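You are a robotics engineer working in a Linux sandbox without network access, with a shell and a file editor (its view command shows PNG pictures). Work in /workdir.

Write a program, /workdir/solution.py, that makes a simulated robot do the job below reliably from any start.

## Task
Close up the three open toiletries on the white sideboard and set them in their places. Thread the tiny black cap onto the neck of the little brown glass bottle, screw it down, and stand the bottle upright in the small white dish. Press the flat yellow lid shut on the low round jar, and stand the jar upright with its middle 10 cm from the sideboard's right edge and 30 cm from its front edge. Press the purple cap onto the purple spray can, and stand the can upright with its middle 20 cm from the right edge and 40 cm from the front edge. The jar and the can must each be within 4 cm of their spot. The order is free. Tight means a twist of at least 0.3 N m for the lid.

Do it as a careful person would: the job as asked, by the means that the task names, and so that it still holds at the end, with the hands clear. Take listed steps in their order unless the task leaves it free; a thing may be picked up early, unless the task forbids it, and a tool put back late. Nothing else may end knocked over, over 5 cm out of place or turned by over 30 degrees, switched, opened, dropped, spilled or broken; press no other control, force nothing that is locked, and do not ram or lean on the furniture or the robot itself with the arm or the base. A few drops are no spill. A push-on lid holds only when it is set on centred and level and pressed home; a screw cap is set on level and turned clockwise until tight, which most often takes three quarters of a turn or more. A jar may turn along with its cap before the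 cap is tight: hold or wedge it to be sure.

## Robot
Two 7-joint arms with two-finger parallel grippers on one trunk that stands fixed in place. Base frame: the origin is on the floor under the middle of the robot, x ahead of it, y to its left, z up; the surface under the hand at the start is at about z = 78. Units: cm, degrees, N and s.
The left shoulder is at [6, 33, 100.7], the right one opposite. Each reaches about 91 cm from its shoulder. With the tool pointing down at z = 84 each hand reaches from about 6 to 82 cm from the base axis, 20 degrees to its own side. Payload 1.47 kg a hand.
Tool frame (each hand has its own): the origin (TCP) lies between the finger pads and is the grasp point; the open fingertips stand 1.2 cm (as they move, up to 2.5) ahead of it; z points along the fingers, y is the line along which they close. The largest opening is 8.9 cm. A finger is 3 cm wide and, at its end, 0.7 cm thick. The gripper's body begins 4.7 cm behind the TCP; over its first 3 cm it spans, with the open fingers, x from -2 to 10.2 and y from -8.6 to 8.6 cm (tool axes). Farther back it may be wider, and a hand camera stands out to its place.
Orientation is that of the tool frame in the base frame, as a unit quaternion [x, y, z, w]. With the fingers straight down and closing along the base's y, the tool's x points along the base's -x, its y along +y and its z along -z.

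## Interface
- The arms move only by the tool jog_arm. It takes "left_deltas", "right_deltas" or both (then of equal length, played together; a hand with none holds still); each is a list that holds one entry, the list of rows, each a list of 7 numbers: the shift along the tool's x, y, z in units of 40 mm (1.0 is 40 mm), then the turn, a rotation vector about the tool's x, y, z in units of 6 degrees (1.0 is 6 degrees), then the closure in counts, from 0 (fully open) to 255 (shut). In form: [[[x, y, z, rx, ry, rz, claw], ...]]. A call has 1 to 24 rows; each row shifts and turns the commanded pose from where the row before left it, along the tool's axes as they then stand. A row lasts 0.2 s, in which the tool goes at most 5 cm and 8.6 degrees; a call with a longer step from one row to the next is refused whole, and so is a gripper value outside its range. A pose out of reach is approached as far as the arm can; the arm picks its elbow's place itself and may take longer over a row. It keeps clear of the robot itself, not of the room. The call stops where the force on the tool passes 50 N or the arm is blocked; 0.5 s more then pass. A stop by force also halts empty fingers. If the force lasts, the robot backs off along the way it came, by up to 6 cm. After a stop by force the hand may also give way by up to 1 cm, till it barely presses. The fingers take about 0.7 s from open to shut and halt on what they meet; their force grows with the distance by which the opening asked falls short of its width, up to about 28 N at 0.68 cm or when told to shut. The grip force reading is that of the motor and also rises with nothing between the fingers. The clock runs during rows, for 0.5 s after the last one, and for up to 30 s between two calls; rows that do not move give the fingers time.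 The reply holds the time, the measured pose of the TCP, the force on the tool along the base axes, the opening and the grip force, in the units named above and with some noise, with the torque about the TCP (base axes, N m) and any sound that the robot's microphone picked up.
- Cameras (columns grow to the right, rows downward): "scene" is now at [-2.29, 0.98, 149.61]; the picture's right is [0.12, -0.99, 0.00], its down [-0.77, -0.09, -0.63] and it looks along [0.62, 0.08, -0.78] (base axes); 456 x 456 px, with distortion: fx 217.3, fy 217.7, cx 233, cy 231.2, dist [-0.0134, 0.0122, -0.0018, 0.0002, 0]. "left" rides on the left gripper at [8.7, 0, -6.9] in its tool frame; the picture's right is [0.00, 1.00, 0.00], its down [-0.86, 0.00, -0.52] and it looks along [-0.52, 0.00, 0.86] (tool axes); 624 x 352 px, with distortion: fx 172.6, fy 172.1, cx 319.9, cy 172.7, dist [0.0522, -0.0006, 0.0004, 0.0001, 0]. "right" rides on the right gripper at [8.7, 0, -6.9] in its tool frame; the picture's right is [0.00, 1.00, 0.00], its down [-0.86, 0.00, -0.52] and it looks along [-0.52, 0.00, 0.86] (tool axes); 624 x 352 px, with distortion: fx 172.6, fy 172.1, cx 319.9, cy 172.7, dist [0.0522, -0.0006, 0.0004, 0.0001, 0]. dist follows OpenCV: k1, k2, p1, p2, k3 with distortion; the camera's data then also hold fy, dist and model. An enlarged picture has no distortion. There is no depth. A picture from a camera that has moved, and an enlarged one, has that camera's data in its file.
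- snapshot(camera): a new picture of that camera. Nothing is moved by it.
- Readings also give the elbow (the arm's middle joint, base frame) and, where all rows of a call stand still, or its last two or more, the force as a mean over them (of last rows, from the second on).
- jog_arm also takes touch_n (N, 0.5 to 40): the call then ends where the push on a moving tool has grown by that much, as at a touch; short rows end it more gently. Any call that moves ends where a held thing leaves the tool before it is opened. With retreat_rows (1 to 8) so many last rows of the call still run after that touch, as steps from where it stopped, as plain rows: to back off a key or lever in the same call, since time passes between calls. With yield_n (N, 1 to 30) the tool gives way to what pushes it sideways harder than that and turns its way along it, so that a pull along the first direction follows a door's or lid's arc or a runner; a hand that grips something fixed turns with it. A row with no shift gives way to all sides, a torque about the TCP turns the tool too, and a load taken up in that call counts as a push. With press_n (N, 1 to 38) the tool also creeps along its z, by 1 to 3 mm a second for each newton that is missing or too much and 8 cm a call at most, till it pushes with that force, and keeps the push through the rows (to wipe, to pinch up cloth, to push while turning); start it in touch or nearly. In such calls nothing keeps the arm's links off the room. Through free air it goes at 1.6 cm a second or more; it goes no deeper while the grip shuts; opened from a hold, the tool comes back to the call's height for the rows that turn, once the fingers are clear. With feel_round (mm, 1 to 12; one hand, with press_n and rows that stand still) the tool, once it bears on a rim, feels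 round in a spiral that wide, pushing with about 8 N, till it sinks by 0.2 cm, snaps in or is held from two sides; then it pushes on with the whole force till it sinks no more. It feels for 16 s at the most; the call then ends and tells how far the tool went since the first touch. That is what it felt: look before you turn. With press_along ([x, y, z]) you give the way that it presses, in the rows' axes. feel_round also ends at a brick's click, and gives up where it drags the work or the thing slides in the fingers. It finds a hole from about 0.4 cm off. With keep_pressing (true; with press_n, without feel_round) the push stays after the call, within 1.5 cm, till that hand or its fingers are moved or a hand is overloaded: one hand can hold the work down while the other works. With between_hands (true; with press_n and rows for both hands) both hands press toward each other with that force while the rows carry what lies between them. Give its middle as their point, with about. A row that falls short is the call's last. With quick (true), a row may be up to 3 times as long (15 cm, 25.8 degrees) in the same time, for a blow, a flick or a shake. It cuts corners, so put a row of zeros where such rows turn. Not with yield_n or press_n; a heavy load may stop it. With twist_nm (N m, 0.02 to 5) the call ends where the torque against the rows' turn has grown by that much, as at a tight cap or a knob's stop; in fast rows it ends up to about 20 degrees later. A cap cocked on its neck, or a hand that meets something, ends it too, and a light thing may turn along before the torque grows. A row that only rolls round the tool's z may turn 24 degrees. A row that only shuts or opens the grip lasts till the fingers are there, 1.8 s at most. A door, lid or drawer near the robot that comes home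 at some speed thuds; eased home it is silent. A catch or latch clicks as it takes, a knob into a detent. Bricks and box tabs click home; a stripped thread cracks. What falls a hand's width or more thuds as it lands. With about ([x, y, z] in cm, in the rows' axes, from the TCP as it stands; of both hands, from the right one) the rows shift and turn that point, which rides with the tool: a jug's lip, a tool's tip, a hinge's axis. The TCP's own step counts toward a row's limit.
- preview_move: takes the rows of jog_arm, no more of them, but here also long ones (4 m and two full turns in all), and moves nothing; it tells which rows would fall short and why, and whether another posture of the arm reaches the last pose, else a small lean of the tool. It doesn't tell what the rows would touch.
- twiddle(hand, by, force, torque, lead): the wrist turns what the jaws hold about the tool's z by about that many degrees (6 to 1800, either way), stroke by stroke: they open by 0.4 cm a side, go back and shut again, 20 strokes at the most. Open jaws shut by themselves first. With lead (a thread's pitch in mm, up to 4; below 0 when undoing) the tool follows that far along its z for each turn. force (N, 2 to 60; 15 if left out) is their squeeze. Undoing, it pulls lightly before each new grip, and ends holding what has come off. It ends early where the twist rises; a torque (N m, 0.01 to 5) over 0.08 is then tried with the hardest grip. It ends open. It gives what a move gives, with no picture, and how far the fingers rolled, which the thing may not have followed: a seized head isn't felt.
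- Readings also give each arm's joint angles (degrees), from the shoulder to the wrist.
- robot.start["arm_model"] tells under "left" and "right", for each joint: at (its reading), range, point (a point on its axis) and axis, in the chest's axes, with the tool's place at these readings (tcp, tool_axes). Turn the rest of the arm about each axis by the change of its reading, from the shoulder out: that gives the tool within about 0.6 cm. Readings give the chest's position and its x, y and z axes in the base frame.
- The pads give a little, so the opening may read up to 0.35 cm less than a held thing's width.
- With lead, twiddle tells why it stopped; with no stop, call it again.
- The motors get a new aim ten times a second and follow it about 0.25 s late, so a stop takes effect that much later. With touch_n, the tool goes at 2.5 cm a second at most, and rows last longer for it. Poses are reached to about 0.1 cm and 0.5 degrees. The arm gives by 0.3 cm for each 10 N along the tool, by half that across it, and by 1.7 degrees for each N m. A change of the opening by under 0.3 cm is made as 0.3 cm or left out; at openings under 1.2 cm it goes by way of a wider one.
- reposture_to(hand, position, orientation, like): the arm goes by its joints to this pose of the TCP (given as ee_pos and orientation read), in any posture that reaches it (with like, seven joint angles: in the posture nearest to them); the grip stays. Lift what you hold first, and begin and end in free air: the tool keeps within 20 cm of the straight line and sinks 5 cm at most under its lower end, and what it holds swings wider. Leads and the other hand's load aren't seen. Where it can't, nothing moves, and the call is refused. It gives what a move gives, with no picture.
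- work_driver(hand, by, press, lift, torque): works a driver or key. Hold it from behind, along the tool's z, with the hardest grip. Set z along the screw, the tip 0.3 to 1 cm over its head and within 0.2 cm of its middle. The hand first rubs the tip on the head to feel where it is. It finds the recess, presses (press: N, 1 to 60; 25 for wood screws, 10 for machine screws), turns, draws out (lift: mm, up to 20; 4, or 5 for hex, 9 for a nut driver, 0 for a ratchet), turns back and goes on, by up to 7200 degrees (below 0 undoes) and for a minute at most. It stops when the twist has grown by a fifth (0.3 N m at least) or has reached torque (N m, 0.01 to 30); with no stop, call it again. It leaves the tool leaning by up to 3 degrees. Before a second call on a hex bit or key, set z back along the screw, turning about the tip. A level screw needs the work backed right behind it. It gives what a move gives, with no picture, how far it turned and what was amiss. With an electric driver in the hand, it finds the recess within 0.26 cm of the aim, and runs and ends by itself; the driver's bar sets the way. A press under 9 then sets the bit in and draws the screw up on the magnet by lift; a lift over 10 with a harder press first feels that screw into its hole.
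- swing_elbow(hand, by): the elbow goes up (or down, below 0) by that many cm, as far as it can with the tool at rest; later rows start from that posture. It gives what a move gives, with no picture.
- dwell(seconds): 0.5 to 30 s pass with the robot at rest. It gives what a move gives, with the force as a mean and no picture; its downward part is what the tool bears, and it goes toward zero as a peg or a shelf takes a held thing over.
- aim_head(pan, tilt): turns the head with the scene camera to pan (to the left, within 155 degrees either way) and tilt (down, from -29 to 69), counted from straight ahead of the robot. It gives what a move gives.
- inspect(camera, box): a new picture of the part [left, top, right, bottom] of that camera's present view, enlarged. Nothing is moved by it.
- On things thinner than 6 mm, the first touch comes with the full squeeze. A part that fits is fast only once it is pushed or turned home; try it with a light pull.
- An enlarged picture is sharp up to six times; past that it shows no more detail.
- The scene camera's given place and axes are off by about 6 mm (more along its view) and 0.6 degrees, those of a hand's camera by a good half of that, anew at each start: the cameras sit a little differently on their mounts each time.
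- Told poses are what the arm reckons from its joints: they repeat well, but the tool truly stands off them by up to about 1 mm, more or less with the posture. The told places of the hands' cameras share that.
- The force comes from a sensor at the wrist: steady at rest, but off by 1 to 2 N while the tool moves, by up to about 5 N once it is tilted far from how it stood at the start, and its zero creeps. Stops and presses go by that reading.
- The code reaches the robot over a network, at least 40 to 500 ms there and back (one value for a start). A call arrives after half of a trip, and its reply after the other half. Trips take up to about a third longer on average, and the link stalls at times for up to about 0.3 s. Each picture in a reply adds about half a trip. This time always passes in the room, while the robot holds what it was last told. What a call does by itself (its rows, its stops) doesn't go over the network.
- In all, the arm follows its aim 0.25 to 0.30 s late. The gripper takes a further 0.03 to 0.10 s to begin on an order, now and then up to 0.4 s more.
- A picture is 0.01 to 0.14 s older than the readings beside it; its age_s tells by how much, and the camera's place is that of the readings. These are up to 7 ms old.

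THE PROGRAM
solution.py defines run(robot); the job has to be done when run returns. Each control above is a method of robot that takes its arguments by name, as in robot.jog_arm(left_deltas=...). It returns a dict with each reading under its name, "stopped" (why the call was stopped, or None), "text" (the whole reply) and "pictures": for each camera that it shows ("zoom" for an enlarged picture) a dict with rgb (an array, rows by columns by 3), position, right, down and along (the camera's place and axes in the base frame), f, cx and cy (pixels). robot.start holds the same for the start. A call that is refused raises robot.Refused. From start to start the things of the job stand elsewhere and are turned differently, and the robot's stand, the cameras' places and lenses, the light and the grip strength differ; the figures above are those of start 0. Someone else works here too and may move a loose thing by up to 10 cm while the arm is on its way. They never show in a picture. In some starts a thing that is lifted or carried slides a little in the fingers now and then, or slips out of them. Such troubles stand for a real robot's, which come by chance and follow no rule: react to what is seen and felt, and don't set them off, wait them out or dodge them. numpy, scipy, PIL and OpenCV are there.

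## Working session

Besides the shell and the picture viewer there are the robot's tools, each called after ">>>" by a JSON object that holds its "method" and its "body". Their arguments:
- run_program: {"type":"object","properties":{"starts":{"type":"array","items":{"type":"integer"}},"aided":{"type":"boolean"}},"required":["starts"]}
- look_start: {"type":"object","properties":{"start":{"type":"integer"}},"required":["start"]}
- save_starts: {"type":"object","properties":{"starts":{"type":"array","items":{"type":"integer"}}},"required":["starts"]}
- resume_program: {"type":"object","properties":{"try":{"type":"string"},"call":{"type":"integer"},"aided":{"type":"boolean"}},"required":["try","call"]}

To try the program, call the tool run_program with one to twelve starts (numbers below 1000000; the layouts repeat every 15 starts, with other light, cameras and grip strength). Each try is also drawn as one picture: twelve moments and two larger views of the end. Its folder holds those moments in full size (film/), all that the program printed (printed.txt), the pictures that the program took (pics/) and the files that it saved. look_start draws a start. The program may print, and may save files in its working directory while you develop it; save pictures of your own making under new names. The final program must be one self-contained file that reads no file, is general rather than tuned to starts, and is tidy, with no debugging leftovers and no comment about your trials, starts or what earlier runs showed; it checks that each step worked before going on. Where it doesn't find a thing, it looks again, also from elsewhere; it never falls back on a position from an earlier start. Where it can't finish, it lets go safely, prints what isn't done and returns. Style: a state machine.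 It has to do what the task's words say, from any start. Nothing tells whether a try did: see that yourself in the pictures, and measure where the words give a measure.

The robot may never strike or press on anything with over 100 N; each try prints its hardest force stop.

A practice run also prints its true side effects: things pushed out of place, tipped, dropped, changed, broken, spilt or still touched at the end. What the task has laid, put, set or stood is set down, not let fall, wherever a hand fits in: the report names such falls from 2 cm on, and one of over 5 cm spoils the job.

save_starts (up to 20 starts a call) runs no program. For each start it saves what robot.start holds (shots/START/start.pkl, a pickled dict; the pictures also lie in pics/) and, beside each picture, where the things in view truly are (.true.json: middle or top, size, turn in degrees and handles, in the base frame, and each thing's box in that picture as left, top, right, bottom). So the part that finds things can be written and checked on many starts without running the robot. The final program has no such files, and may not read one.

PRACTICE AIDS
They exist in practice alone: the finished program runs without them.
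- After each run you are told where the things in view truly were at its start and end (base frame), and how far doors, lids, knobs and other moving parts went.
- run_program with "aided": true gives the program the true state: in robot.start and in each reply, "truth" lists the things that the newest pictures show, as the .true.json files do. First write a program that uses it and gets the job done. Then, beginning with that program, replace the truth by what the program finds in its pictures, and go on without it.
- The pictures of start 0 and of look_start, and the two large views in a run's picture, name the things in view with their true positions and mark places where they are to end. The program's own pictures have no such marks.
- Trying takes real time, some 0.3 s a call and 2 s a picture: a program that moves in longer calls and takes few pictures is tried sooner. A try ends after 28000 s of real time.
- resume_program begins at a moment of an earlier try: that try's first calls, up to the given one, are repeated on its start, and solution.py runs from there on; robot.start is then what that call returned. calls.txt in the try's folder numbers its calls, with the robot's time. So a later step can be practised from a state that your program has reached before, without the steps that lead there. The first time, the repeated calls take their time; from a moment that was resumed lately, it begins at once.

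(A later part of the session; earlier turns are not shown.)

View /workdir/view/m_scene.png

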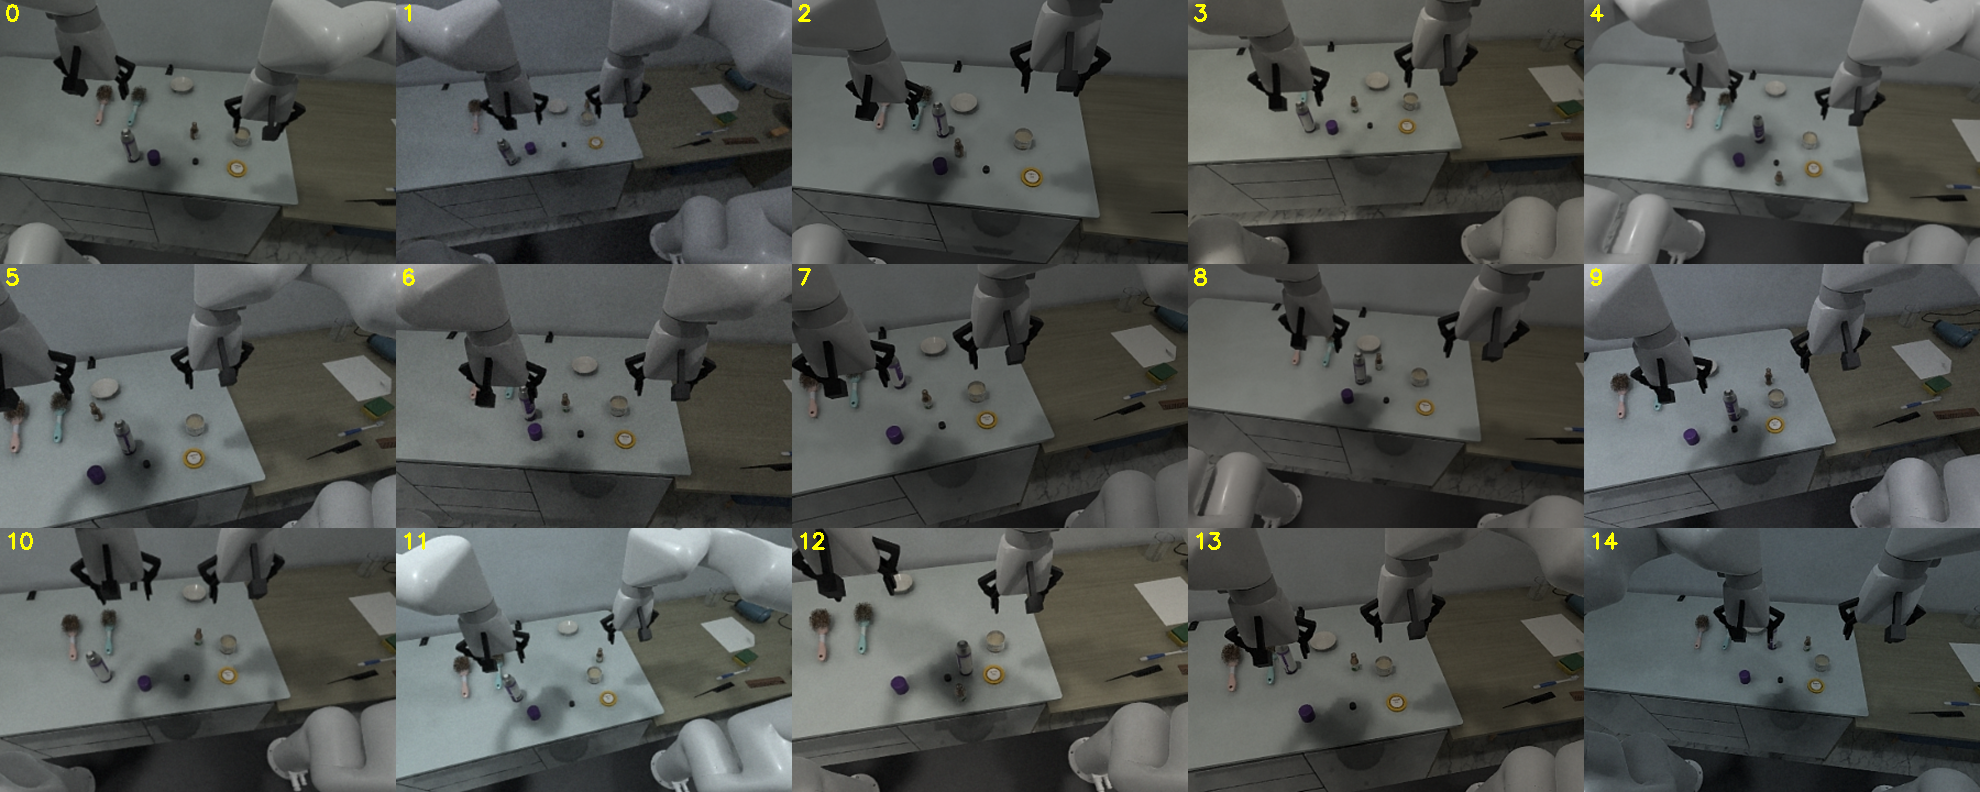

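View /workdir/view/m_right.png

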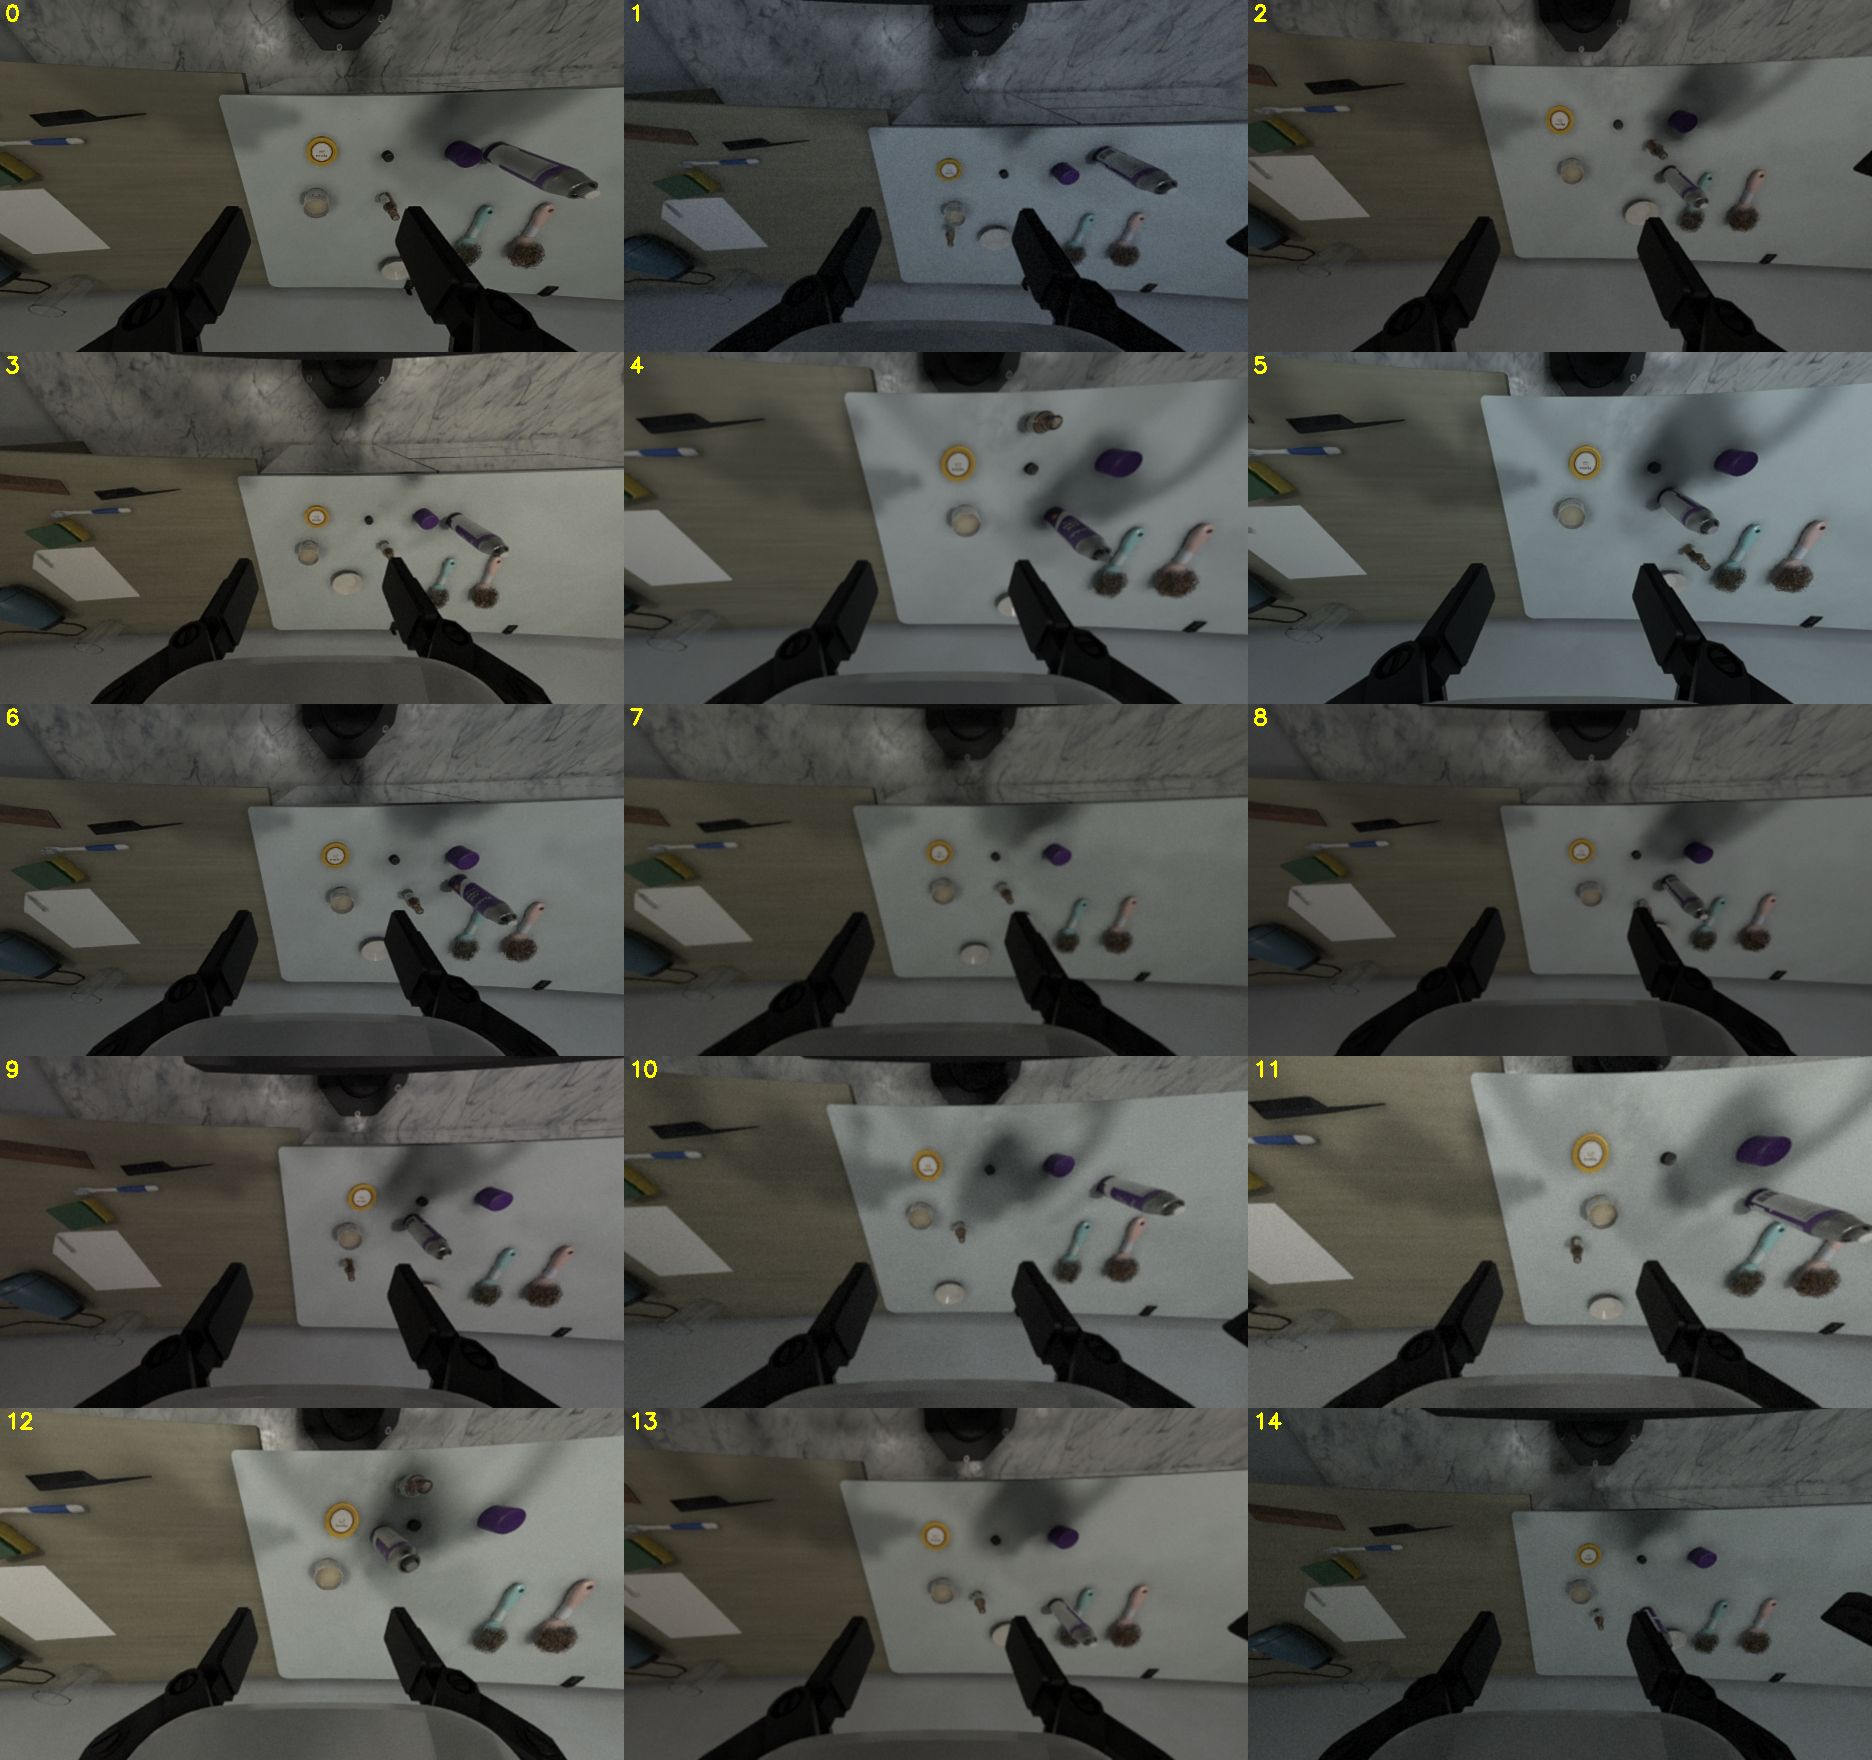

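```bash
cd /workdir && cat > summ.py <<'E'
import json,pickle,glob,sys
import numpy as np
for s in range(20):
    st=pickle.load(open(f'shots/{s}/start.pkl','rb'))
    th={}
    for c in ['scene','right','left']:
        for t in json.load(open(f'shots/{s}/pics/000_{c}.true.json'))['things']:
            th[(t['name'],tuple(t.get('size',[])))]=t
    print('== start',s,'L',st['left_ee_pos'],'R',st['right_ee_pos'],'head',st['head pan, tilt'],'chest',st['chest position'])
    o=[]
    for k,t in sorted(th.items()):
        if 'size' not in t: o.append(str(t)); continue
        o.append(f"{t['name'].split()[-1]}{t['size'][0]} {t.get('centre',t.get('top'))[:2]}"+(f" yaw{t['yaw']} z{t['top'][2]}" if 'top' in t else ''))
    print('   ',' | '.join(o))
    p=st['pictures']
    print('    cams', [(c,p[c]['rgb'].shape[:2],p[c]['f'],np.round(p[c]['position']-np.array(st.get(c+'_ee_pos',[0,0,0])),1).tolist(),np.round(p[c]['along'],2).tolist(),p[c].get('dist')[:2].tolist()) for c in ['right','scene']])
E
python3 summ.py
```

```text
== start 0 L [38.42, 25.84, 115.53] R [37.78, -10.28, 108.5] head [7.0, 51.0] chest [0.01, 0.01, 100.7]
    jar6.4 [59.4, -11.3] | can4.8 [46.3, 27.9] | lid2.4 [47.0, 5.0] | lid4.8 [46.0, 20.0] | lid7.2 [46.0, -10.0] | bottle3.2 [59.1, 6.8] | dish11.0 [89.4, 16.0] | top144.0 [68.0, 45.0] yaw-90.0 z78.0
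    cams [('right', (352, 624), 172.6, [-8.6, 0.0, 6.9], [0.52, 0.0, -0.86], [0.0522, -0.0006]), ('scene', (456, 456), 217.3, [-2.3, 1.0, 149.6], [0.62, 0.08, -0.78], [-0.0134, 0.0122])]
== start 1 L [37.76, 10.57, 110.58] R [35.75, -15.95, 112.6] head [-8.4, 53.0] chest [-0.0, -0.01, 100.71]
    jar6.4 [65.3, -13.2] | can4.8 [46.4, 23.3] | lid2.4 [52.0, 0.0] | lid4.8 [51.0, 15.0] | lid7.2 [51.0, -15.0] | bottle3.2 [73.1, -14.4] | dish11.0 [77.6, 1.2] | top144.0 [73.0, 40.0] yaw-90.0 z78.0
    cams [('right', (352, 624), 172.6, [-8.7, 0.0, 6.9], [0.52, 0.0, -0.86], [0.0522, -0.0006]), ('scene', (456, 456), 173.5, [-2.5, -1.1, 149.4], [0.6, -0.09, -0.8], [-0.0134, 0.0122])]
== start 2 L [37.83, 26.68, 107.46] R [38.3, -7.91, 117.32] head [6.4, 51.7] chest [0.02, 0.0, 100.71]
    jar6.4 [54.8, -6.7] | can4.8 [56.4, 22.6] | hairbrush22.4 [67.4, 34.0] | lid2.4 [42.0, 5.0] | lid4.8 [41.0, 20.0] | lid7.2 [41.0, -10.0] | bottle3.2 [47.6, 14.9] | dish11.0 [71.7, 17.1] | top144.0 [63.0, 45.0] yaw-90.0 z78.0
    cams [('right', (352, 624), 172.6, [-8.7, -0.0, 6.9], [0.52, 0.0, -0.86], [0.0522, -0.0006]), ('scene', (456, 456), 226.7, [-2.4, 0.9, 149.5], [0.62, 0.07, -0.78], [-0.0134, 0.0122])]
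== start 3 L [35.47, 16.68, 110.88] R [36.4, -14.31, 114.66] head [-3.3, 56.9] chest [-0.01, 0.01, 100.69]
    jar6.4 [62.5, -17.6] | can4.8 [52.3, 24.2] | lid2.4 [52.0, 0.0] | lid4.8 [51.0, 15.0] | lid7.2 [51.0, -15.0] | bottle3.2 [61.0, 6.1] | dish11.0 [77.3, -4.3] | top144.0 [73.0, 40.0] yaw-90.0 z78.0
    cams [('right', (352, 624), 172.6, [-8.6, 0.0, 6.9], [0.52, 0.0, -0.86], [0.0522, -0.0006]), ('scene', (456, 456), 198.7, [-2.9, -0.4, 148.8], [0.54, -0.03, -0.84], [-0.0134, 0.0122])]
== start 4 L [40.18, 22.97, 109.63] R [36.96, -13.02, 108.65] head [5.7, 55.2] chest [0.01, -0.01, 100.71]
    jar6.4 [48.2, -7.9] | {'name': 'hair clump', 'centre': [69.6, 34.2, 81.4], 'corners': [[73.2, 31.6, 80.6], [73.1, 37.0, 81.1], [66.1, 36.8, 80.6], [66.2, 31.4, 80.7]], 'top_z': 82.4, 'box': [346, 206, 374, 235]} | can4.8 [48.2, 13.5] | hairbrush22.4 [62.4, 34.0] | lid2.4 [37.0, 5.0] | lid4.8 [36.0, 20.0] | lid7.2 [36.0, -10.0] | bottle3.2 [28.9, 3.3] | dish11.0 [80.7, 10.0] | top144.0 [58.0, 45.0] yaw-90.0 z78.0
    cams [('right', (352, 624), 172.6, [-8.6, 0.0, 6.9], [0.52, -0.0, -0.86], [0.0522, -0.0006]), ('scene', (456, 456), 181.8, [-2.7, 0.8, 149.1], [0.57, 0.06, -0.82], [-0.0134, 0.0122])]
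== start 5 L [33.99, 19.46, 116.47] R [36.59, -14.12, 111.71] head [-12.1, 49.0] chest [-0.01, 0.01, 100.7]
    jar6.4 [47.2, -12.9] | can4.8 [43.9, 10.1] | lid2.4 [37.0, 5.0] | lid4.8 [36.0, 20.0] | lid7.2 [36.0, -10.0] | bottle3.2 [59.6, 20.3] | dish11.0 [73.0, 17.8] | top144.0 [58.0, 45.0] yaw-90.0 z78.0
    cams [('right', (352, 624), 172.6, [-8.7, 0.1, 6.9], [0.52, 0.0, -0.85], [0.0522, -0.0006]), ('scene', (456, 456), 228.3, [-2.2, -1.7, 149.9], [0.64, -0.14, -0.76], [-0.0134, 0.0122])]
== start 6 L [34.37, 18.67, 110.35] R [36.69, -13.74, 111.73] head [3.7, 49.6] chest [-0.0, -0.0, 100.69]
    jar6.4 [58.7, -7.8] | can4.8 [53.9, 23.4] | lid2.4 [47.0, 5.0] | lid4.8 [46.0, 20.0] | lid7.2 [46.0, -10.0] | bottle3.2 [58.0, 11.1] | dish11.0 [81.4, 5.9]
    cams [('right', (352, 624), 172.6, [-8.7, 0.0, 6.9], [0.52, -0.0, -0.86], [0.0522, -0.0006]), ('scene', (456, 456), 235.1, [-2.1, 0.5, 149.8], [0.65, 0.04, -0.76], [-0.0134, 0.0122])]
== start 7 L [36.77, 13.44, 113.18] R [36.42, -14.43, 114.29] head [-13.4, 52.6] chest [0.01, 0.01, 100.71]
    jar6.4 [57.0, -14.0] | can4.8 [69.3, 12.7] | lid2.4 [47.0, 0.0] | lid4.8 [46.0, 15.0] | lid7.2 [46.0, -15.0] | bottle3.2 [56.7, 3.5] | dish11.0 [86.7, -2.1] | top144.0 [68.0, 40.0] yaw-90.0 z78.0
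    cams [('right', (352, 624), 172.6, [-8.7, 0.0, 6.9], [0.52, -0.0, -0.86], [0.0522, -0.0006]), ('scene', (456, 456), 238.1, [-2.6, -1.8, 149.4], [0.59, -0.14, -0.79], [-0.0134, 0.0122])]
== start 8 L [40.4, 22.59, 109.55] R [36.62, -13.82, 114.86] head [8.0, 55.8] chest [0.01, 0.02, 100.69]
    jar6.4 [58.8, -6.8] | can4.8 [55.8, 16.6] | lid2.4 [47.0, 5.0] | lid4.8 [46.0, 20.0] | lid7.2 [46.0, -10.0] | bottle3.2 [64.1, 10.3] | dish11.0 [77.2, 16.9] | top144.0 [68.0, 45.0] yaw-90.0 z78.0
    cams [('right', (352, 624), 172.6, [-8.7, 0.0, 6.9], [0.52, -0.0, -0.86], [0.0522, -0.0006]), ('scene', (456, 456), 201.2, [-2.8, 1.0, 149.0], [0.56, 0.08, -0.83], [-0.0134, 0.0122])]
== start 9 L [36.74, 13.59, 108.45] R [33.41, -20.41, 113.64] head [-11.9, 53.7] chest [-0.02, -0.01, 100.69]
    jar6.4 [51.4, -12.6] | can4.8 [47.9, 4.4] | lid2.4 [42.0, 5.0] | lid4.8 [41.0, 20.0] | lid7.2 [41.0, -10.0] | bottle3.2 [62.6, -11.6] | dish11.0 [75.8, 14.8] | top144.0 [63.0, 45.0] yaw-90.0 z78.0
    cams [('right', (352, 624), 172.6, [-8.7, 0.0, 6.9], [0.52, 0.0, -0.86], [0.0522, -0.0006]), ('scene', (456, 456), 203.4, [-2.7, -1.6, 149.3], [0.58, -0.12, -0.81], [-0.0134, 0.0122])]
== start 10 L [38.37, 7.77, 115.64] R [35.63, -16.3, 115.44] head [-7.4, 58.6] chest [0.0, 0.0, 100.71]
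    jar6.4 [48.4, -22.4] | can4.8 [41.4, 24.4] | lid2.4 [37.0, -5.0] | lid4.8 [36.0, 10.0] | lid7.2 [36.0, -20.0] | bottle3.2 [52.8, -11.6] | dish11.0 [80.9, -14.1] | top144.0 [58.0, 35.0] yaw-90.0 z78.0
    cams [('right', (352, 624), 172.6, [-8.7, -0.0, 6.9], [0.52, -0.0, -0.85], [0.0522, -0.0006]), ('scene', (456, 456), 200.4, [-3.1, -0.9, 148.6], [0.52, -0.07, -0.85], [-0.0134, 0.0122])]
== start 11 L [37.26, 11.96, 109.6] R [39.39, -24.32, 108.31] head [-13.8, 51.9] chest [0.01, -0.01, 100.7]
    jar6.4 [47.4, -17.1] | {'name': 'hair clump', 'centre': [69.6, 24.2, 81.4], 'corners': [[73.2, 21.6, 80.6], [73.1, 27.0, 81.1], [66.1, 26.8, 80.6], [66.2, 21.4, 80.7]], 'top_z': 82.4, 'box': [349, 215, 375, 241]} | can4.8 [45.7, 16.3] | hairbrush22.4 [62.4, 24.0] | lid2.4 [37.0, -5.0] | lid4.8 [36.0, 10.0] | lid7.2 [36.0, -20.0] | bottle3.2 [56.9, -22.3] | dish11.0 [82.3, -12.1] | top144.0 [58.0, 35.0] yaw-90.0 z78.0
    cams [('right', (352, 624), 172.6, [-8.6, 0.0, 6.9], [0.52, 0.0, -0.86], [0.0522, -0.0006]), ('scene', (456, 456), 181.9, [-2.6, -1.9, 149.5], [0.6, -0.15, -0.79], [-0.0134, 0.0122])]
== start 12 L [36.02, 15.33, 117.04] R [36.4, -14.53, 108.48] head [-8.8, 60.0] chest [-0.0, -0.01, 100.7]
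    jar6.4 [47.5, -12.6] | can4.8 [39.3, -1.2] | lid2.4 [37.0, 5.0] | lid4.8 [36.0, 20.0] | lid7.2 [36.0, -10.0] | bottle3.2 [29.7, 1.4] | dish11.0 [84.3, 20.9] | top144.0 [58.0, 45.0] yaw-90.0 z78.0
    cams [('right', (352, 624), 172.6, [-8.7, -0.0, 6.9], [0.52, -0.0, -0.86], [0.0522, -0.0006]), ('scene', (456, 456), 220.3, [-3.3, -1.1, 148.4], [0.49, -0.08, -0.87], [-0.0134, 0.0122])]
== start 13 L [36.96, 13.04, 111.89] R [36.89, -13.26, 113.99] head [-10.2, 50.4] chest [0.01, -0.01, 100.68]
    jar6.4 [56.0, -13.3] | can4.8 [62.5, 21.6] | lid2.4 [42.0, 0.0] | lid4.8 [41.0, 15.0] | lid7.2 [41.0, -15.0] | bottle3.2 [59.0, -2.7] | dish11.0 [74.7, 8.9] | top144.0 [63.0, 40.0] yaw-90.0 z78.0
    cams [('right', (352, 624), 172.6, [-8.6, -0.0, 6.9], [0.52, -0.0, -0.86], [0.0522, -0.0006]), ('scene', (456, 456), 223.3, [-2.3, -1.4, 149.7], [0.63, -0.11, -0.77], [-0.0134, 0.0122])]
== start 14 L [37.12, 12.44, 112.05] R [35.64, -16.2, 116.57] head [7.2, 52.6] chest [0.02, -0.01, 100.71]
    jar6.4 [56.9, -12.0] | can4.8 [66.8, 11.0] | lid2.4 [47.0, 5.0] | lid4.8 [46.0, 20.0] | lid7.2 [46.0, -10.0] | bottle3.2 [66.9, -5.6] | dish11.0 [79.0, 21.6] | top144.0 [68.0, 45.0] yaw-90.0 z78.0
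    cams [('right', (352, 624), 172.6, [-8.7, 0.0, 6.9], [0.52, -0.0, -0.85], [0.0522, -0.0006]), ('scene', (456, 456), 182.7, [-2.4, 1.0, 149.4], [0.6, 0.08, -0.79], [-0.0134, 0.0122])]
== start 15 L [38.12, 26.14, 115.0] R [37.05, -12.67, 111.14] head [0.2, 44.2] chest [-0.01, -0.01, 100.7]
    jar6.4 [59.4, -11.3] | can4.8 [46.3, 27.9] | lid2.4 [47.0, 5.0] | lid4.8 [46.0, 20.0] | lid7.2 [46.0, -10.0] | bottle3.2 [59.1, 6.8] | dish11.0 [89.4, 16.0] | top144.0 [68.0, 45.0] yaw-90.0 z78.0
    cams [('right', (352, 624), 172.6, [-8.7, -0.0, 6.9], [0.52, -0.0, -0.86], [0.0522, -0.0006]), ('scene', (456, 456), 222.5, [-1.6, 0.0, 150.6], [0.72, 0.0, -0.7], [-0.0134, 0.0122])]
== start 16 L [36.89, 13.1, 113.21] R [33.97, -19.51, 111.62] head [0.4, 44.4] chest [-0.0, -0.0, 100.71]
    jar6.4 [65.3, -13.2] | can4.8 [46.4, 23.3] | lid2.4 [52.0, 0.0] | lid4.8 [51.0, 15.0] | lid7.2 [51.0, -15.0] | bottle3.2 [73.1, -14.4] | dish11.0 [77.6, 1.2] | top144.0 [73.0, 40.0] yaw-90.0 z78.0
    cams [('right', (352, 624), 172.6, [-8.6, -0.0, 6.8], [0.52, -0.0, -0.86], [0.0522, -0.0006]), ('scene', (456, 456), 214.9, [-1.6, 0.0, 150.6], [0.71, 0.0, -0.7], [-0.0134, 0.0122])]
== start 17 L [33.73, 19.89, 112.29] R [37.13, -12.5, 116.77] head [-2.4, 55.0] chest [-0.0, 0.02, 100.71]
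    jar6.4 [54.8, -6.7] | can4.8 [56.4, 22.6] | lid2.4 [42.0, 5.0] | lid4.8 [41.0, 20.0] | lid7.2 [41.0, -10.0] | bottle3.2 [47.6, 14.9] | dish11.0 [71.7, 17.1] | top144.0 [63.0, 45.0] yaw-90.0 z78.0
    cams [('right', (352, 624), 172.6, [-8.7, 0.1, 6.9], [0.52, 0.0, -0.86], [0.0522, -0.0006]), ('scene', (456, 456), 235.9, [-2.7, -0.3, 149.1], [0.57, -0.02, -0.82], [-0.0134, 0.0122])]
== start 18 L [36.43, 14.45, 111.98] R [36.5, -14.01, 114.8] head [4.7, 48.8] chest [0.01, -0.02, 100.7]
    jar6.4 [62.5, -17.6] | can4.8 [52.3, 24.2] | lid2.4 [52.0, 0.0] | lid4.8 [51.0, 15.0] | lid7.2 [51.0, -15.0] | bottle3.2 [61.0, 6.1] | dish11.0 [77.3, -4.3] | top144.0 [73.0, 40.0] yaw-90.0 z78.0
    cams [('right', (352, 624), 172.6, [-8.6, 0.0, 6.9], [0.52, 0.0, -0.86], [0.0522, -0.0006]), ('scene', (456, 456), 197.2, [-2.0, 0.7, 149.9], [0.66, 0.05, -0.75], [-0.0134, 0.0122])]
== start 19 L [33.54, 20.17, 112.73] R [41.96, -19.62, 109.03] head [-3.7, 59.0] chest [0.02, 0.01, 100.69]
    jar6.4 [48.2, -7.9] | can4.8 [48.2, 13.5] | lid2.4 [37.0, 5.0] | lid4.8 [36.0, 20.0] | lid7.2 [36.0, -10.0] | bottle3.2 [28.9, 3.3] | dish11.0 [80.7, 10.0] | top144.0 [58.0, 45.0] yaw-90.0 z78.0
    cams [('right', (352, 624), 172.6, [-8.7, 0.0, 6.9], [0.52, -0.0, -0.86], [0.0522, -0.0006]), ('scene', (456, 456), 210.1, [-3.1, -0.5, 148.6], [0.51, -0.03, -0.86], [-0.0134, 0.0122])]
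```

```bash
mkdir -p /workdir/dev && cd /workdir/dev && cat > lib0.py <<'E'
import math, time, pickle
import numpy as np
import cv2
from scipy.spatial.transform import Rotation as Rot

def Rz(a): return Rot.from_euler('z', a, degrees=True).as_matrix()
def Ry(a): return Rot.from_euler('y', a, degrees=True).as_matrix()
def Rx(a): return Rot.from_euler('x', a, degrees=True).as_matrix()
DOWN = np.diag([-1., 1., -1.])
def down(yaw=0., tilt=0.):
    return Rz(yaw) @ Ry(-tilt) @ DOWN

class Bot:
    def __init__(s, robot):
        s.r = robot; s.last = robot.start; s.claw = {'left': 0, 'right': 0}; s.n = 0
        s.truth = robot.start.get('truth')
    def upd(s, rep):
        if 'left_ee_pos' in rep: s.last = rep
        if rep.get('truth'): s.truth = rep['truth']
        return rep
    def pose(s, h):
        return np.array(s.last[h + '_ee_pos'], float), Rot.from_quat(s.last[h + '_orientation']).as_matrix()
    def jog(s, h, rows, **kw):
        return s.upd(s.r.jog_arm(**{h + '_deltas': [[list(map(float, r)) for r in rows]]}, **kw))
    def rows(s, h, p1, R1, step=4.0, turn=8.0):
        p0, R0 = s.pose(h)
        if R1 is None: R1 = R0
        w = Rot.from_matrix(R0.T @ R1).as_rotvec()
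        n = max(1, math.ceil(np.linalg.norm(p1 - p0) / step), math.ceil(np.degrees(np.linalg.norm(w)) / turn))
        out = []
        for i in range(n):
            R = R0 @ Rot.from_rotvec(w * i / n).as_matrix()
            out.append(list(R.T @ (p1 - p0) / n / 4) + list(np.degrees(w) / n / 6) + [s.claw[h]])
        return out
    def go(s, h, p, R=None, step=4.0, turn=8.0, **kw):
        rows = s.rows(h, np.array(p, float), R, step, turn)
        for i in range(0, len(rows), 24):
            rep = s.jog(h, rows[i:i + 24], **kw)
            if rep['stopped']: break
        s.show(h, 'go %s' % np.round(p, 2))
        return rep
    def grip(s, h, c):
        s.claw[h] = c
        rep = s.jog(h, [[0] * 6 + [c]])
        s.show(h, 'grip %d' % c)
        return rep
    def show(s, h, tag):
        l = s.last
        print(h, tag, 't', l['time_s'], 'p', l[h + '_ee_pos'], 'q', l[h + '_orientation'], 'F', l[h + '_wrist_force'], 'T', l[h + '_ft_torque'], 'op', l[h + '_opening'], 'gf', l[h + '_grip_force'], 'st', l['stopped'])
    def save(s, name, pic, extra=None):
        d = {k: pic[k] for k in pic}
        d['read'] = {k: v for k, v in s.last.items() if k not in ('pictures', 'arm_model')}
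        d['extra'] = extra
        pickle.dump(d, open(name + '.pkl', 'wb'))
    def snap(s, cam, name=None):
        rep = s.upd(s.r.snapshot(camera=cam)); pic = rep['pictures'][cam]
        if name: s.save(name, pic)
        return pic
    def zoom(s, cam, box, name=None):
        rep = s.upd(s.r.inspect(camera=cam, box=[int(b) for b in box])); pic = rep['pictures']['zoom']
        if name: s.save(name, pic, box)
        return pic

def project(pic, P):
    d = np.atleast_2d(P) - pic['position']
    x = d @ pic['right'] / (d @ pic['along']); y = d @ pic['down'] / (d @ pic['along'])
    if pic.get('dist') is not None:
        k1, k2, p1, p2, k3 = pic['dist']; r2 = x * x + y * y
        g = 1 + k1 * r2 + k2 * r2 ** 2 + k3 * r2 ** 3
        x, y = x * g + 2 * p1 * x * y + p2 * (r2 + 2 * x * x), y * g + p1 * (r2 + 2 * y * y) + 2 * p2 * x * y
    return np.stack([pic['cx'] + pic['f'] * x, pic['cy'] + pic.get('fy', pic['f']) * y], -1)

def things(truth):
    out = {}
    if isinstance(truth, dict): truth = truth.get('things', truth)
    for t in truth:
        if 'size' not in t or 'centre' not in t: continue
        n = t['name']
        if n == 'lid': n = {2: 'black', 5: 'purple', 7: 'yellow'}.get(int(round(max(t['size'][:2]))), 'lid?')
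        else: n = n.split()[-1]
        out[n] = t
    return out
E
cat > e1.py <<'E'
def run(robot):
    b = Bot(robot)
    print(type(robot.start['truth']), robot.start['truth'])
    T = things(robot.start['truth'])
    t0=time.time()
    rep = b.go('right', [40,-10,104], down())
    print(time.time()-t0, rep['text'], list(rep.keys()), list(rep['pictures'].keys()))
    b.go('left', [35,45,115], down())
    for n,z in [('yellow',88),('jar',90),('bottle',92),('black',87)]:
        c = np.array(T[n]['centre'])
        b.go('right', [c[0]-2,c[1],z], down())
        pic = b.snap('right', n+'_full')
        uv = project(pic, c)[0]
        z = b.zoom('right', [uv[0]-60,uv[1]-60,uv[0]+60,uv[1]+60], n+'_zoom')
        print({k:(v if k!='rgb' else v.shape) for k,v in z.items()})
        b.go('right', [c[0]-2,c[1],98], down())
    for n,z in [('purple',99),('can',100)]:
        c = np.array(T[n]['centre'])
        b.go('right', [c[0]-4,c[1]-5,z], down())
        pic = b.snap('right', n+'_full')
        uv = project(pic, c)[0]
        z = b.zoom('right', [uv[0]-80,uv[1]-80,uv[0]+80,uv[1]+80], n+'_zoom')
    b.go('right', [40,-30,110], down())
    pic = b.snap('scene','scene_full')
    z = b.zoom('scene', [150,150,330,290], 'scene_zoom')
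    print({k:(v if k!='rgb' else v.shape) for k,v in z.items()})
    rep = robot.preview_move(right_deltas=[[[-14,6,6,0,0,0,0]]])
    print(rep['text'], list(rep.keys()))
E
cat lib0.py e1.py > ../solution.py
```

```text
(no output)
```

>>> {"method": "run_program", "body": {"starts": [0], "aided": true}}

```text
start 0: the program ran to its end; ended at 24 s after 28 calls; force stops 0; side effects: none; picture: runs/002_start0/film.png
truly, at the start (base frame, cm): oil dropper bottle middle [59.1, 6.8, 82.0], turned 58.0 degrees; trinket dish middle [89.4, 16.0, 79.2], turned -151.0 degrees; body butter jar middle [59.4, -11.3, 80.5], turned 25.0 degrees; white sideboard top top [68.0, 45.0, 78.0], turned -90.0 degrees; hair spray can middle [46.3, 27.9, 85.7], turned 94.0 degrees; lid middle [46.0, -10.0, 78.5], turned -90.0 degrees; lid middle [47.0, 5.0, 78.9], turned -90.0 degrees; lid middle [46.0, 20.0, 80.1], turned -90.0 degrees
truly, at the end (base frame, cm): oil dropper bottle middle [59.1, 6.8, 82.0], turned 58.0 degrees; trinket dish middle [89.4, 16.0, 79.2], turned -151.0 degrees; body butter jar middle [59.4, -11.3, 80.5], turned 25.0 degrees; white sideboard top top [68.0, 45.0, 78.0], turned -90.0 degrees; hair spray can middle [46.3, 27.9, 85.7], turned 94.0 degrees; lid middle [46.0, -10.0, 78.5], turned -90.0 degrees; lid middle [46.0, 20.0, 80.1], turned -90.0 degrees
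truly, parts that move: sideboard right door turns from 0 (shut) to 88 (open) degrees: 0 at the start, 0 to 0 on the way, 0 at the end; sideboard top drawer slides from 0 (shut) to 400 (open) mm: 0 at the start, 0 to 0 on the way, 0 at the end
0.3, 0.6] T [0.06, 0.06, -0.01] op 8.87 gf 0.1 st None
{'position': array([ 48.79, -11.17,  96.94]), 'right': array([-1.e-04,  1.e+00,  6.e-04]), 'down': array([ 8.553e-01, -3.000e-04,  5.182e-01]), 'along': array([ 5.182e-01,  6.000e-04, -8.553e-01]), 'f': 505.6, 'cx': 317.4, 'cy': 162.7, 'age_s': 0.14, 'rgb': (350, 624, 3)}
right go [ 57.4 -11.3  98. ] t 9.4 p [57.32, -11.2, 97.91] q [0.0, 1.0, 0.0, 0.001] F [0.2, -0.1, -0.4] T [0.03, 0.04, 0.01] op 8.87 gf 0.0 st None
right go [57.1  6.8 92. ] t 11.1 p [57.07, 6.76, 91.99] q [-0.001, 1.0, -0.001, 0.002] F [0.2, -0.3, 0.1] T [0.03, 0.03, 0.0] op 8.87 gf 0.0 st None
{'position': array([48.31,  6.79, 98.83]), 'right': array([-0.004,  1.   ,  0.002]), 'down': array([0.8536, 0.0024, 0.5209]), 'along': array([ 0.5209,  0.0039, -0.8536]), 'f': 505.6, 'cx': 314.4, 'cy': 162.7, 'age_s': 0.128, 'rgb': (350, 624, 3)}
right go [57.1  6.8 98. ] t 12.9 p [57.06, 6.81, 98.03] q [-0.002, 1.0, 0.002, 0.0] F [0.2, -0.4, -0.2] T [0.05, 0.02, -0.02] op 8.87 gf 0.1 st None
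right go [45.  5. 87.] t 14.6 p [44.95, 4.99, 87.07] q [0.0, 1.0, 0.001, -0.001] F [0.3, -0.2, 0.4] T [0.04, 0.05, 0.0] op 8.87 gf 0.1 st None
{'position': array([36.34,  5.01, 93.99]), 'right': array([-0.0011,  1.    ,  0.0029]), 'down': array([ 8.570e-01, -5.000e-04,  5.154e-01]), 'along': array([ 0.5154,  0.0031, -0.857 ]), 'f': 506.0, 'cx': 314.4, 'cy': 139.6, 'age_s': 0.126, 'rgb': (350, 624, 3)}
right go [45.  5. 98.] t 16.4 p [44.97, 4.98, 97.92] q [0.0, 1.0, -0.001, 0.001] F [0.0, -0.2, -0.3] T [0.05, 0.01, 0.0] op 8.87 gf 0.0 st None
right go [42. 15. 99.] t 17.7 p [42.12, 15.13, 98.94] q [0.001, 1.0, -0.002, 0.001] F [0.1, -0.5, -0.1] T [0.09, 0.01, -0.01] op 8.87 gf 0.1 st None
right go [ 42.3  22.9 100. ] t 19.4 p [42.3, 22.83, 100.05] q [0.001, 1.0, -0.002, -0.003] F [0.6, -0.3, 0.4] T [0.05, 0.07, 0.01] op 8.87 gf 0.0 st None
right go [ 40 -30 110] t 23.4 p [40.04, -30.06, 109.66] q [-0.001, 1.0, 0.004, -0.002] F [0.1, 0.1, 0.1] T [0.01, 0.02, -0.01] op 8.87 gf 0.1 st None
{'position': array([ -2.29,   0.97, 149.61]), 'right': array([ 0.1223, -0.9925,  0.    ]), 'down': array([-0.7716, -0.0951, -0.6289]), 'along': array([ 0.6242,  0.0769, -0.7775]), 'f': 548.6, 'cx': 210.1, 'cy': 255.8, 'age_s': 0.135, 'rgb': (456, 456, 3)}
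right hand would fall short: row 1 (row 1: the arm is stretched; short by 26.6 cm and 0.0 degrees; no clear posture reaches the last pose from here) ['stopped', 'text', 'right hand would fall short', 'truth', 'pictures']
```

```bash
cd /workdir && ls -R runs/002_start0 | head -70; head -c 5000 runs/002_start0/printed.txt; cat runs/002_start0/calls.txt | head -10 | cut -c1-250
```

```text
runs/002_start0:
black_full.pkl
black_zoom.pkl
bottle_full.pkl
bottle_zoom.pkl
calls.txt
can_full.pkl
can_zoom.pkl
film
film.png
jar_full.pkl
jar_zoom.pkl
pics
printed.txt
purple_full.pkl
purple_zoom.pkl
scene_full.pkl
scene_zoom.pkl
solution.py
yellow_full.pkl
yellow_zoom.pkl

runs/002_start0/film:
00_0s.png
01_6s.png
02_6s.png
03_12s.png
04_12s.png
05_18s.png
06_18s.png
07_23s.png
08_23s.png
09_24s.png
10_24s.png
11_24s.png

runs/002_start0/pics:
000_left.json
000_left.png
000_right.json
000_right.png
000_scene.json
000_scene.png
004_right.json
004_right.png
005_zoom.json
005_zoom.png
009_right.json
009_right.png
010_zoom.json
010_zoom.png
013_right.json
013_right.png
014_zoom.json
014_zoom.png
018_right.json
018_right.png
019_zoom.json
019_zoom.png
023_right.json
023_right.png
024_zoom.json
024_zoom.png
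026_right.json
026_right.png
027_zoom.json
027_zoom.png
030_scene.json
030_scene.png
031_zoom.json
<class 'list'> [{'name': 'oil dropper bottle', 'centre': [59.1, 6.8, 82.0], 'size': [3.2, 3.2, 8.0], 'yaw': 58.0, 'tilt': 0, 'foot_top_z': [78.0, 86.0]}, {'name': 'trinket dish', 'centre': [89.4, 16.0, 79.2], 'size': [11.0, 11.0, 2.4], 'yaw': -151.0, 'tilt': 0, 'foot_top_z': [78.0, 80.4]}, {'name': 'body butter jar', 'centre': [59.4, -11.3, 80.5], 'size': [6.4, 6.4, 4.9], 'yaw': 25.0, 'tilt': 0, 'foot_top_z': [78.0, 82.9]}, {'name': 'white sideboard top', 'top': [68.0, 45.0, 78.0], 'size': [144.0, 60.0], 'yaw': -90.0}, {'name': 'hair spray can', 'centre': [46.3, 27.9, 85.7], 'size': [4.8, 4.8, 15.4], 'yaw': 94.0, 'tilt': 0, 'foot_top_z': [78.0, 93.4]}, {'name': 'lid', 'centre': [46.0, -10.0, 78.5], 'size': [7.2, 7.2, 1.0], 'yaw': -90.0, 'tilt': 0, 'foot_top_z': [78.0, 78.9]}, {'name': 'lid', 'centre': [47.0, 5.0, 78.9], 'size': [2.4, 2.4, 1.8], 'yaw': -90.0, 'tilt': 0, 'foot_top_z': [78.0, 79.8]}, {'name': 'lid', 'centre': [46.0, 20.0, 80.1], 'size': [4.8, 4.8, 4.3], 'yaw': -90.0, 'tilt': 0, 'foot_top_z': [78.0, 82.3]}]
right go [ 40 -10 104] t 1.1 p [40.03, -10.03, 104.0] q [0.0, 1.0, 0.0, 0.0] F [0.3, -0.5, 0.6] T [0.08, 0.04, 0.01] op 8.87 gf 0.2 st None
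0.5370209217071533 time_s: 1.1
left_ee_pos: [38.4, 25.83, 115.54]
left_orientation: [0.001, 1.0, 0.0, 0.001]
left_wrist_force: [0.0, -0.1, 0.0]
left_ft_torque: [0.02, 0.01, 0.0]
left_opening: 8.87
left_grip_force: 0.0
left_joint angles: [76.8, -38.7, -39.0, 108.8, -23.8, 102.0, -140.7]
left_elbow: [5.81, 48.51, 126.1]
right_ee_pos: [40.03, -10.03, 104.0]
right_orientation: [0.0, 1.0, 0.0, 0.0]
right_wrist_force: [0.3, -0.5, 0.6]
right_ft_torque: [0.08, 0.04, 0.01]
right_opening: 8.87
right_grip_force: 0.2
right_joint angles: [52.5, -13.8, -16.5, 118.7, -4.0, 74.6, -142.4]
right_elbow: [5.89, -35.6, 130.41]
right joints allow a turn about the tool's z of: [320.0, -30.0]
chest position: [0.0, 0.0, 100.7]
chest axes: [[1.0, 0.0, 0.0001], [0.0, 1.0, 0.0001], [-0.0001, -0.0001, 1.0]]
head pan, tilt: [7.0, 51.0] ['stopped', 'text', 'time_s', 'left_ee_pos', 'left_orientation', 'left_wrist_force', 'left_ft_torque', 'left_opening', 'left_grip_force', 'left_joint angles', 'left_elbow', 'right_ee_pos', 'right_orientation', 'right_wrist_force', 'right_ft_torque', 'right_opening', 'right_grip_force', 'right_joint angles', 'right_elbow', "right joints allow a turn about the tool's z of", 'chest position', 'chest axes', 'head pan, tilt', 'truth', 'pictures'] []
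left go [ 35  45 115] t 2.8 p [34.94, 44.98, 114.93] q [0.001, 1.0, -0.002, 0.001] F [0.2, -0.6, 0.1] T [0.07, 0.03, 0.0] op 8.87 gf 0.1 st None
right go [ 44. -10.  88.] t 4.5 p [44.0, -10.01, 88.03] q [0.001, 1.0, 0.0, -0.001] F [0.0, 0.0, 0.1] T [0.02, 0.0, 0.0] op 8.87 gf 0.1 st None
{'position': array([35.35, -9.93, 94.94]), 'right': array([7.e-04, 1.e+00, 8.e-04]), 'down': array([ 0.8551, -0.001 ,  0.5185]), 'along': array([ 5.185e-01,  4.000e-04, -8.551e-01]), 'f': 505.6, 'cx': 314.4, 'cy': 162.7, 'age_s': 0.132, 'rgb': (350, 624, 3)}
right go [ 44. -10.  98.] t 6.3 p [43.94, -10.03, 97.99] q [0.0, 1.0, 0.0, 0.001] F [0.0, -0.5, -0.2] T [0.08, 0.0, 0.0] op 8.87 gf 0.0 st None
right go [ 57.4 -11.3  90. ] t 7.8 p [57.49, -11.29, 90.13] q [0.001, 1.0, 0.0, -0.001] F [0.5, -0.3, 0.6] T [0.06, 0.06, -0.01] op 8.87 gf 0.1 st None
{'position': array([ 48.79, -11.17,  96.94]), 'right': array([-1.e-04,  1.e+00,  6.e-04]), 'down': array([ 8.553e-01, -3.000e-04,  5.182e-01]), 'along': array([ 5.182e-01,  6.000e-04, -8.553e-01]), 'f': 505.6, 'cx': 317.4, 'cy': 162.7, 'age_s': 0.14, 'rgb': (350, 624, 3)}
right go [ 57.4 -11.3  98. ] t 9.4 p [57.32, -11.2, 97.91] q [0.0, 1.0, 0.0, 0.001] F [0.2, -0.1, -0.4] T [0.03, 0.04, 0.01] op 8.87 gf 0.0 st None
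right go [57.1  6.8 92. ] t 11.1 p [57.07, 6.76, 91.99] q [-0.001, 1.0, -0.001, 0.002] F [0.2, -0.3, 0.1] T [0.03, 0.03, 0.0] op 8.87 gf 0.0 st None
{'position': array([48.31,  6.79, 98.83]), 'right': array([-0.004,  1.   ,  0.002]), 'down': array([0.8536, 0.0024, 0.5209]), 'along': array([ 0.5209,  0.0039, -0.8536]), 'f': 505.6, 'cx': 314.4, 'cy': 162.7, 'age_s': 0.128, 'rgb': (350, 624, 3)}
right go [57.1  6.8 98. ] t 12.9 p [57.06, 6.81, 98.03] q [-0.002, 1.0, 0.002, 0.0] F [0.2, -0.4, -0.2] T [0.05, 0.02, -0.02] op 8.87 gf 0.1 st None
right go [45.  5. 87.] t 14.6 p [44.95, 4.99, 87.07] q [0.0, 1.0, 0.001, -0.001] F [0.3, -0.2, 0.4] T [0.04, 0.05, 0.0] op 8.87 gf 0.1 st None
{'position': array([36.34,  5.01, 93.99]), 'right': array([-0.0011,  1.    ,  0.0029]), 'down': array([ 8.570e-01, -5.000e-04,  5.154e-01]), 'along': array([ 0.5154,  0.0031, -0.857 ]), 'f': 506.0, 'cx': 314.4, 'cy': 139.6, 'age_s': 0.126, 'rgb': (350, 624, 3)}
right go [45.  5. 98.] t 16.4 p [44.97, 4.98, 97.92] q [0.0, 1.0, -0.001, 0.001] F [0.0, -0.2, -0.3] T [0.05, 0.01, 0.0] op 8.87 gf 0.0 st None
right go [42. 15. 99.] t 17.7 p [42.12, 15.13, 98.94] q [0.001, 1.0, -0.002, 0.001] F [0.1, -0.5, -0.1] T [0.09, 0.01, -0.01] op 8.87 gf 0.1 st None
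right go [ 42.3  22.9 100. ] t 19.4 p [42.3, 22.81 1.1 s jog_arm
2 2.8 s jog_arm
3 4.5 s jog_arm
4 4.6 s snapshot
5 4.9 s inspect
6 6.3 s jog_arm
7 7.8 s jog_arm
8 8.0 s snapshot
9 8.2 s inspect
10 9.4 s jog_arm
```

```bash
cd /workdir && cat > dev/tile.py <<'E'
import sys,pickle,numpy as np,cv2
out=sys.argv[1]; cols=int(sys.argv[2]); gain=float(sys.argv[3])
ims=[]
for f in sys.argv[4:]:
    im=pickle.load(open(f,'rb'))['rgb'][:,:,::-1].copy() if f.endswith('.pkl') else cv2.imread(f)
    im=np.clip((im/255.)**(1/gain)*255,0,255).astype(np.uint8)
    cv2.putText(im,f.split('/')[-1].rsplit('.',1)[0],(5,15),0,0.5,(0,255,255),1)
    ims.append(im)
H=max(i.shape[0] for i in ims);W=max(i.shape[1] for i in ims)
ims=[cv2.copyMakeBorder(i,0,H-i.shape[0],0,W-i.shape[1],0) for i in ims]
while len(ims)%cols: ims.append(ims[0]*0)
cv2.imwrite('/workdir/view/'+out+'.png',np.vstack([np.hstack(ims[r:r+cols]) for r in range(0,len(ims),cols)]))
E
R=runs/002_start0; python3 dev/tile.py a 3 1.4 $R/{yellow,jar,bottle}_full.pkl $R/{yellow,jar,bottle}_zoom.pkl $R/{black,purple,can}_full.pkl $R/{black,purple,can}_zoom.pkl
```

```text
(no output)
```

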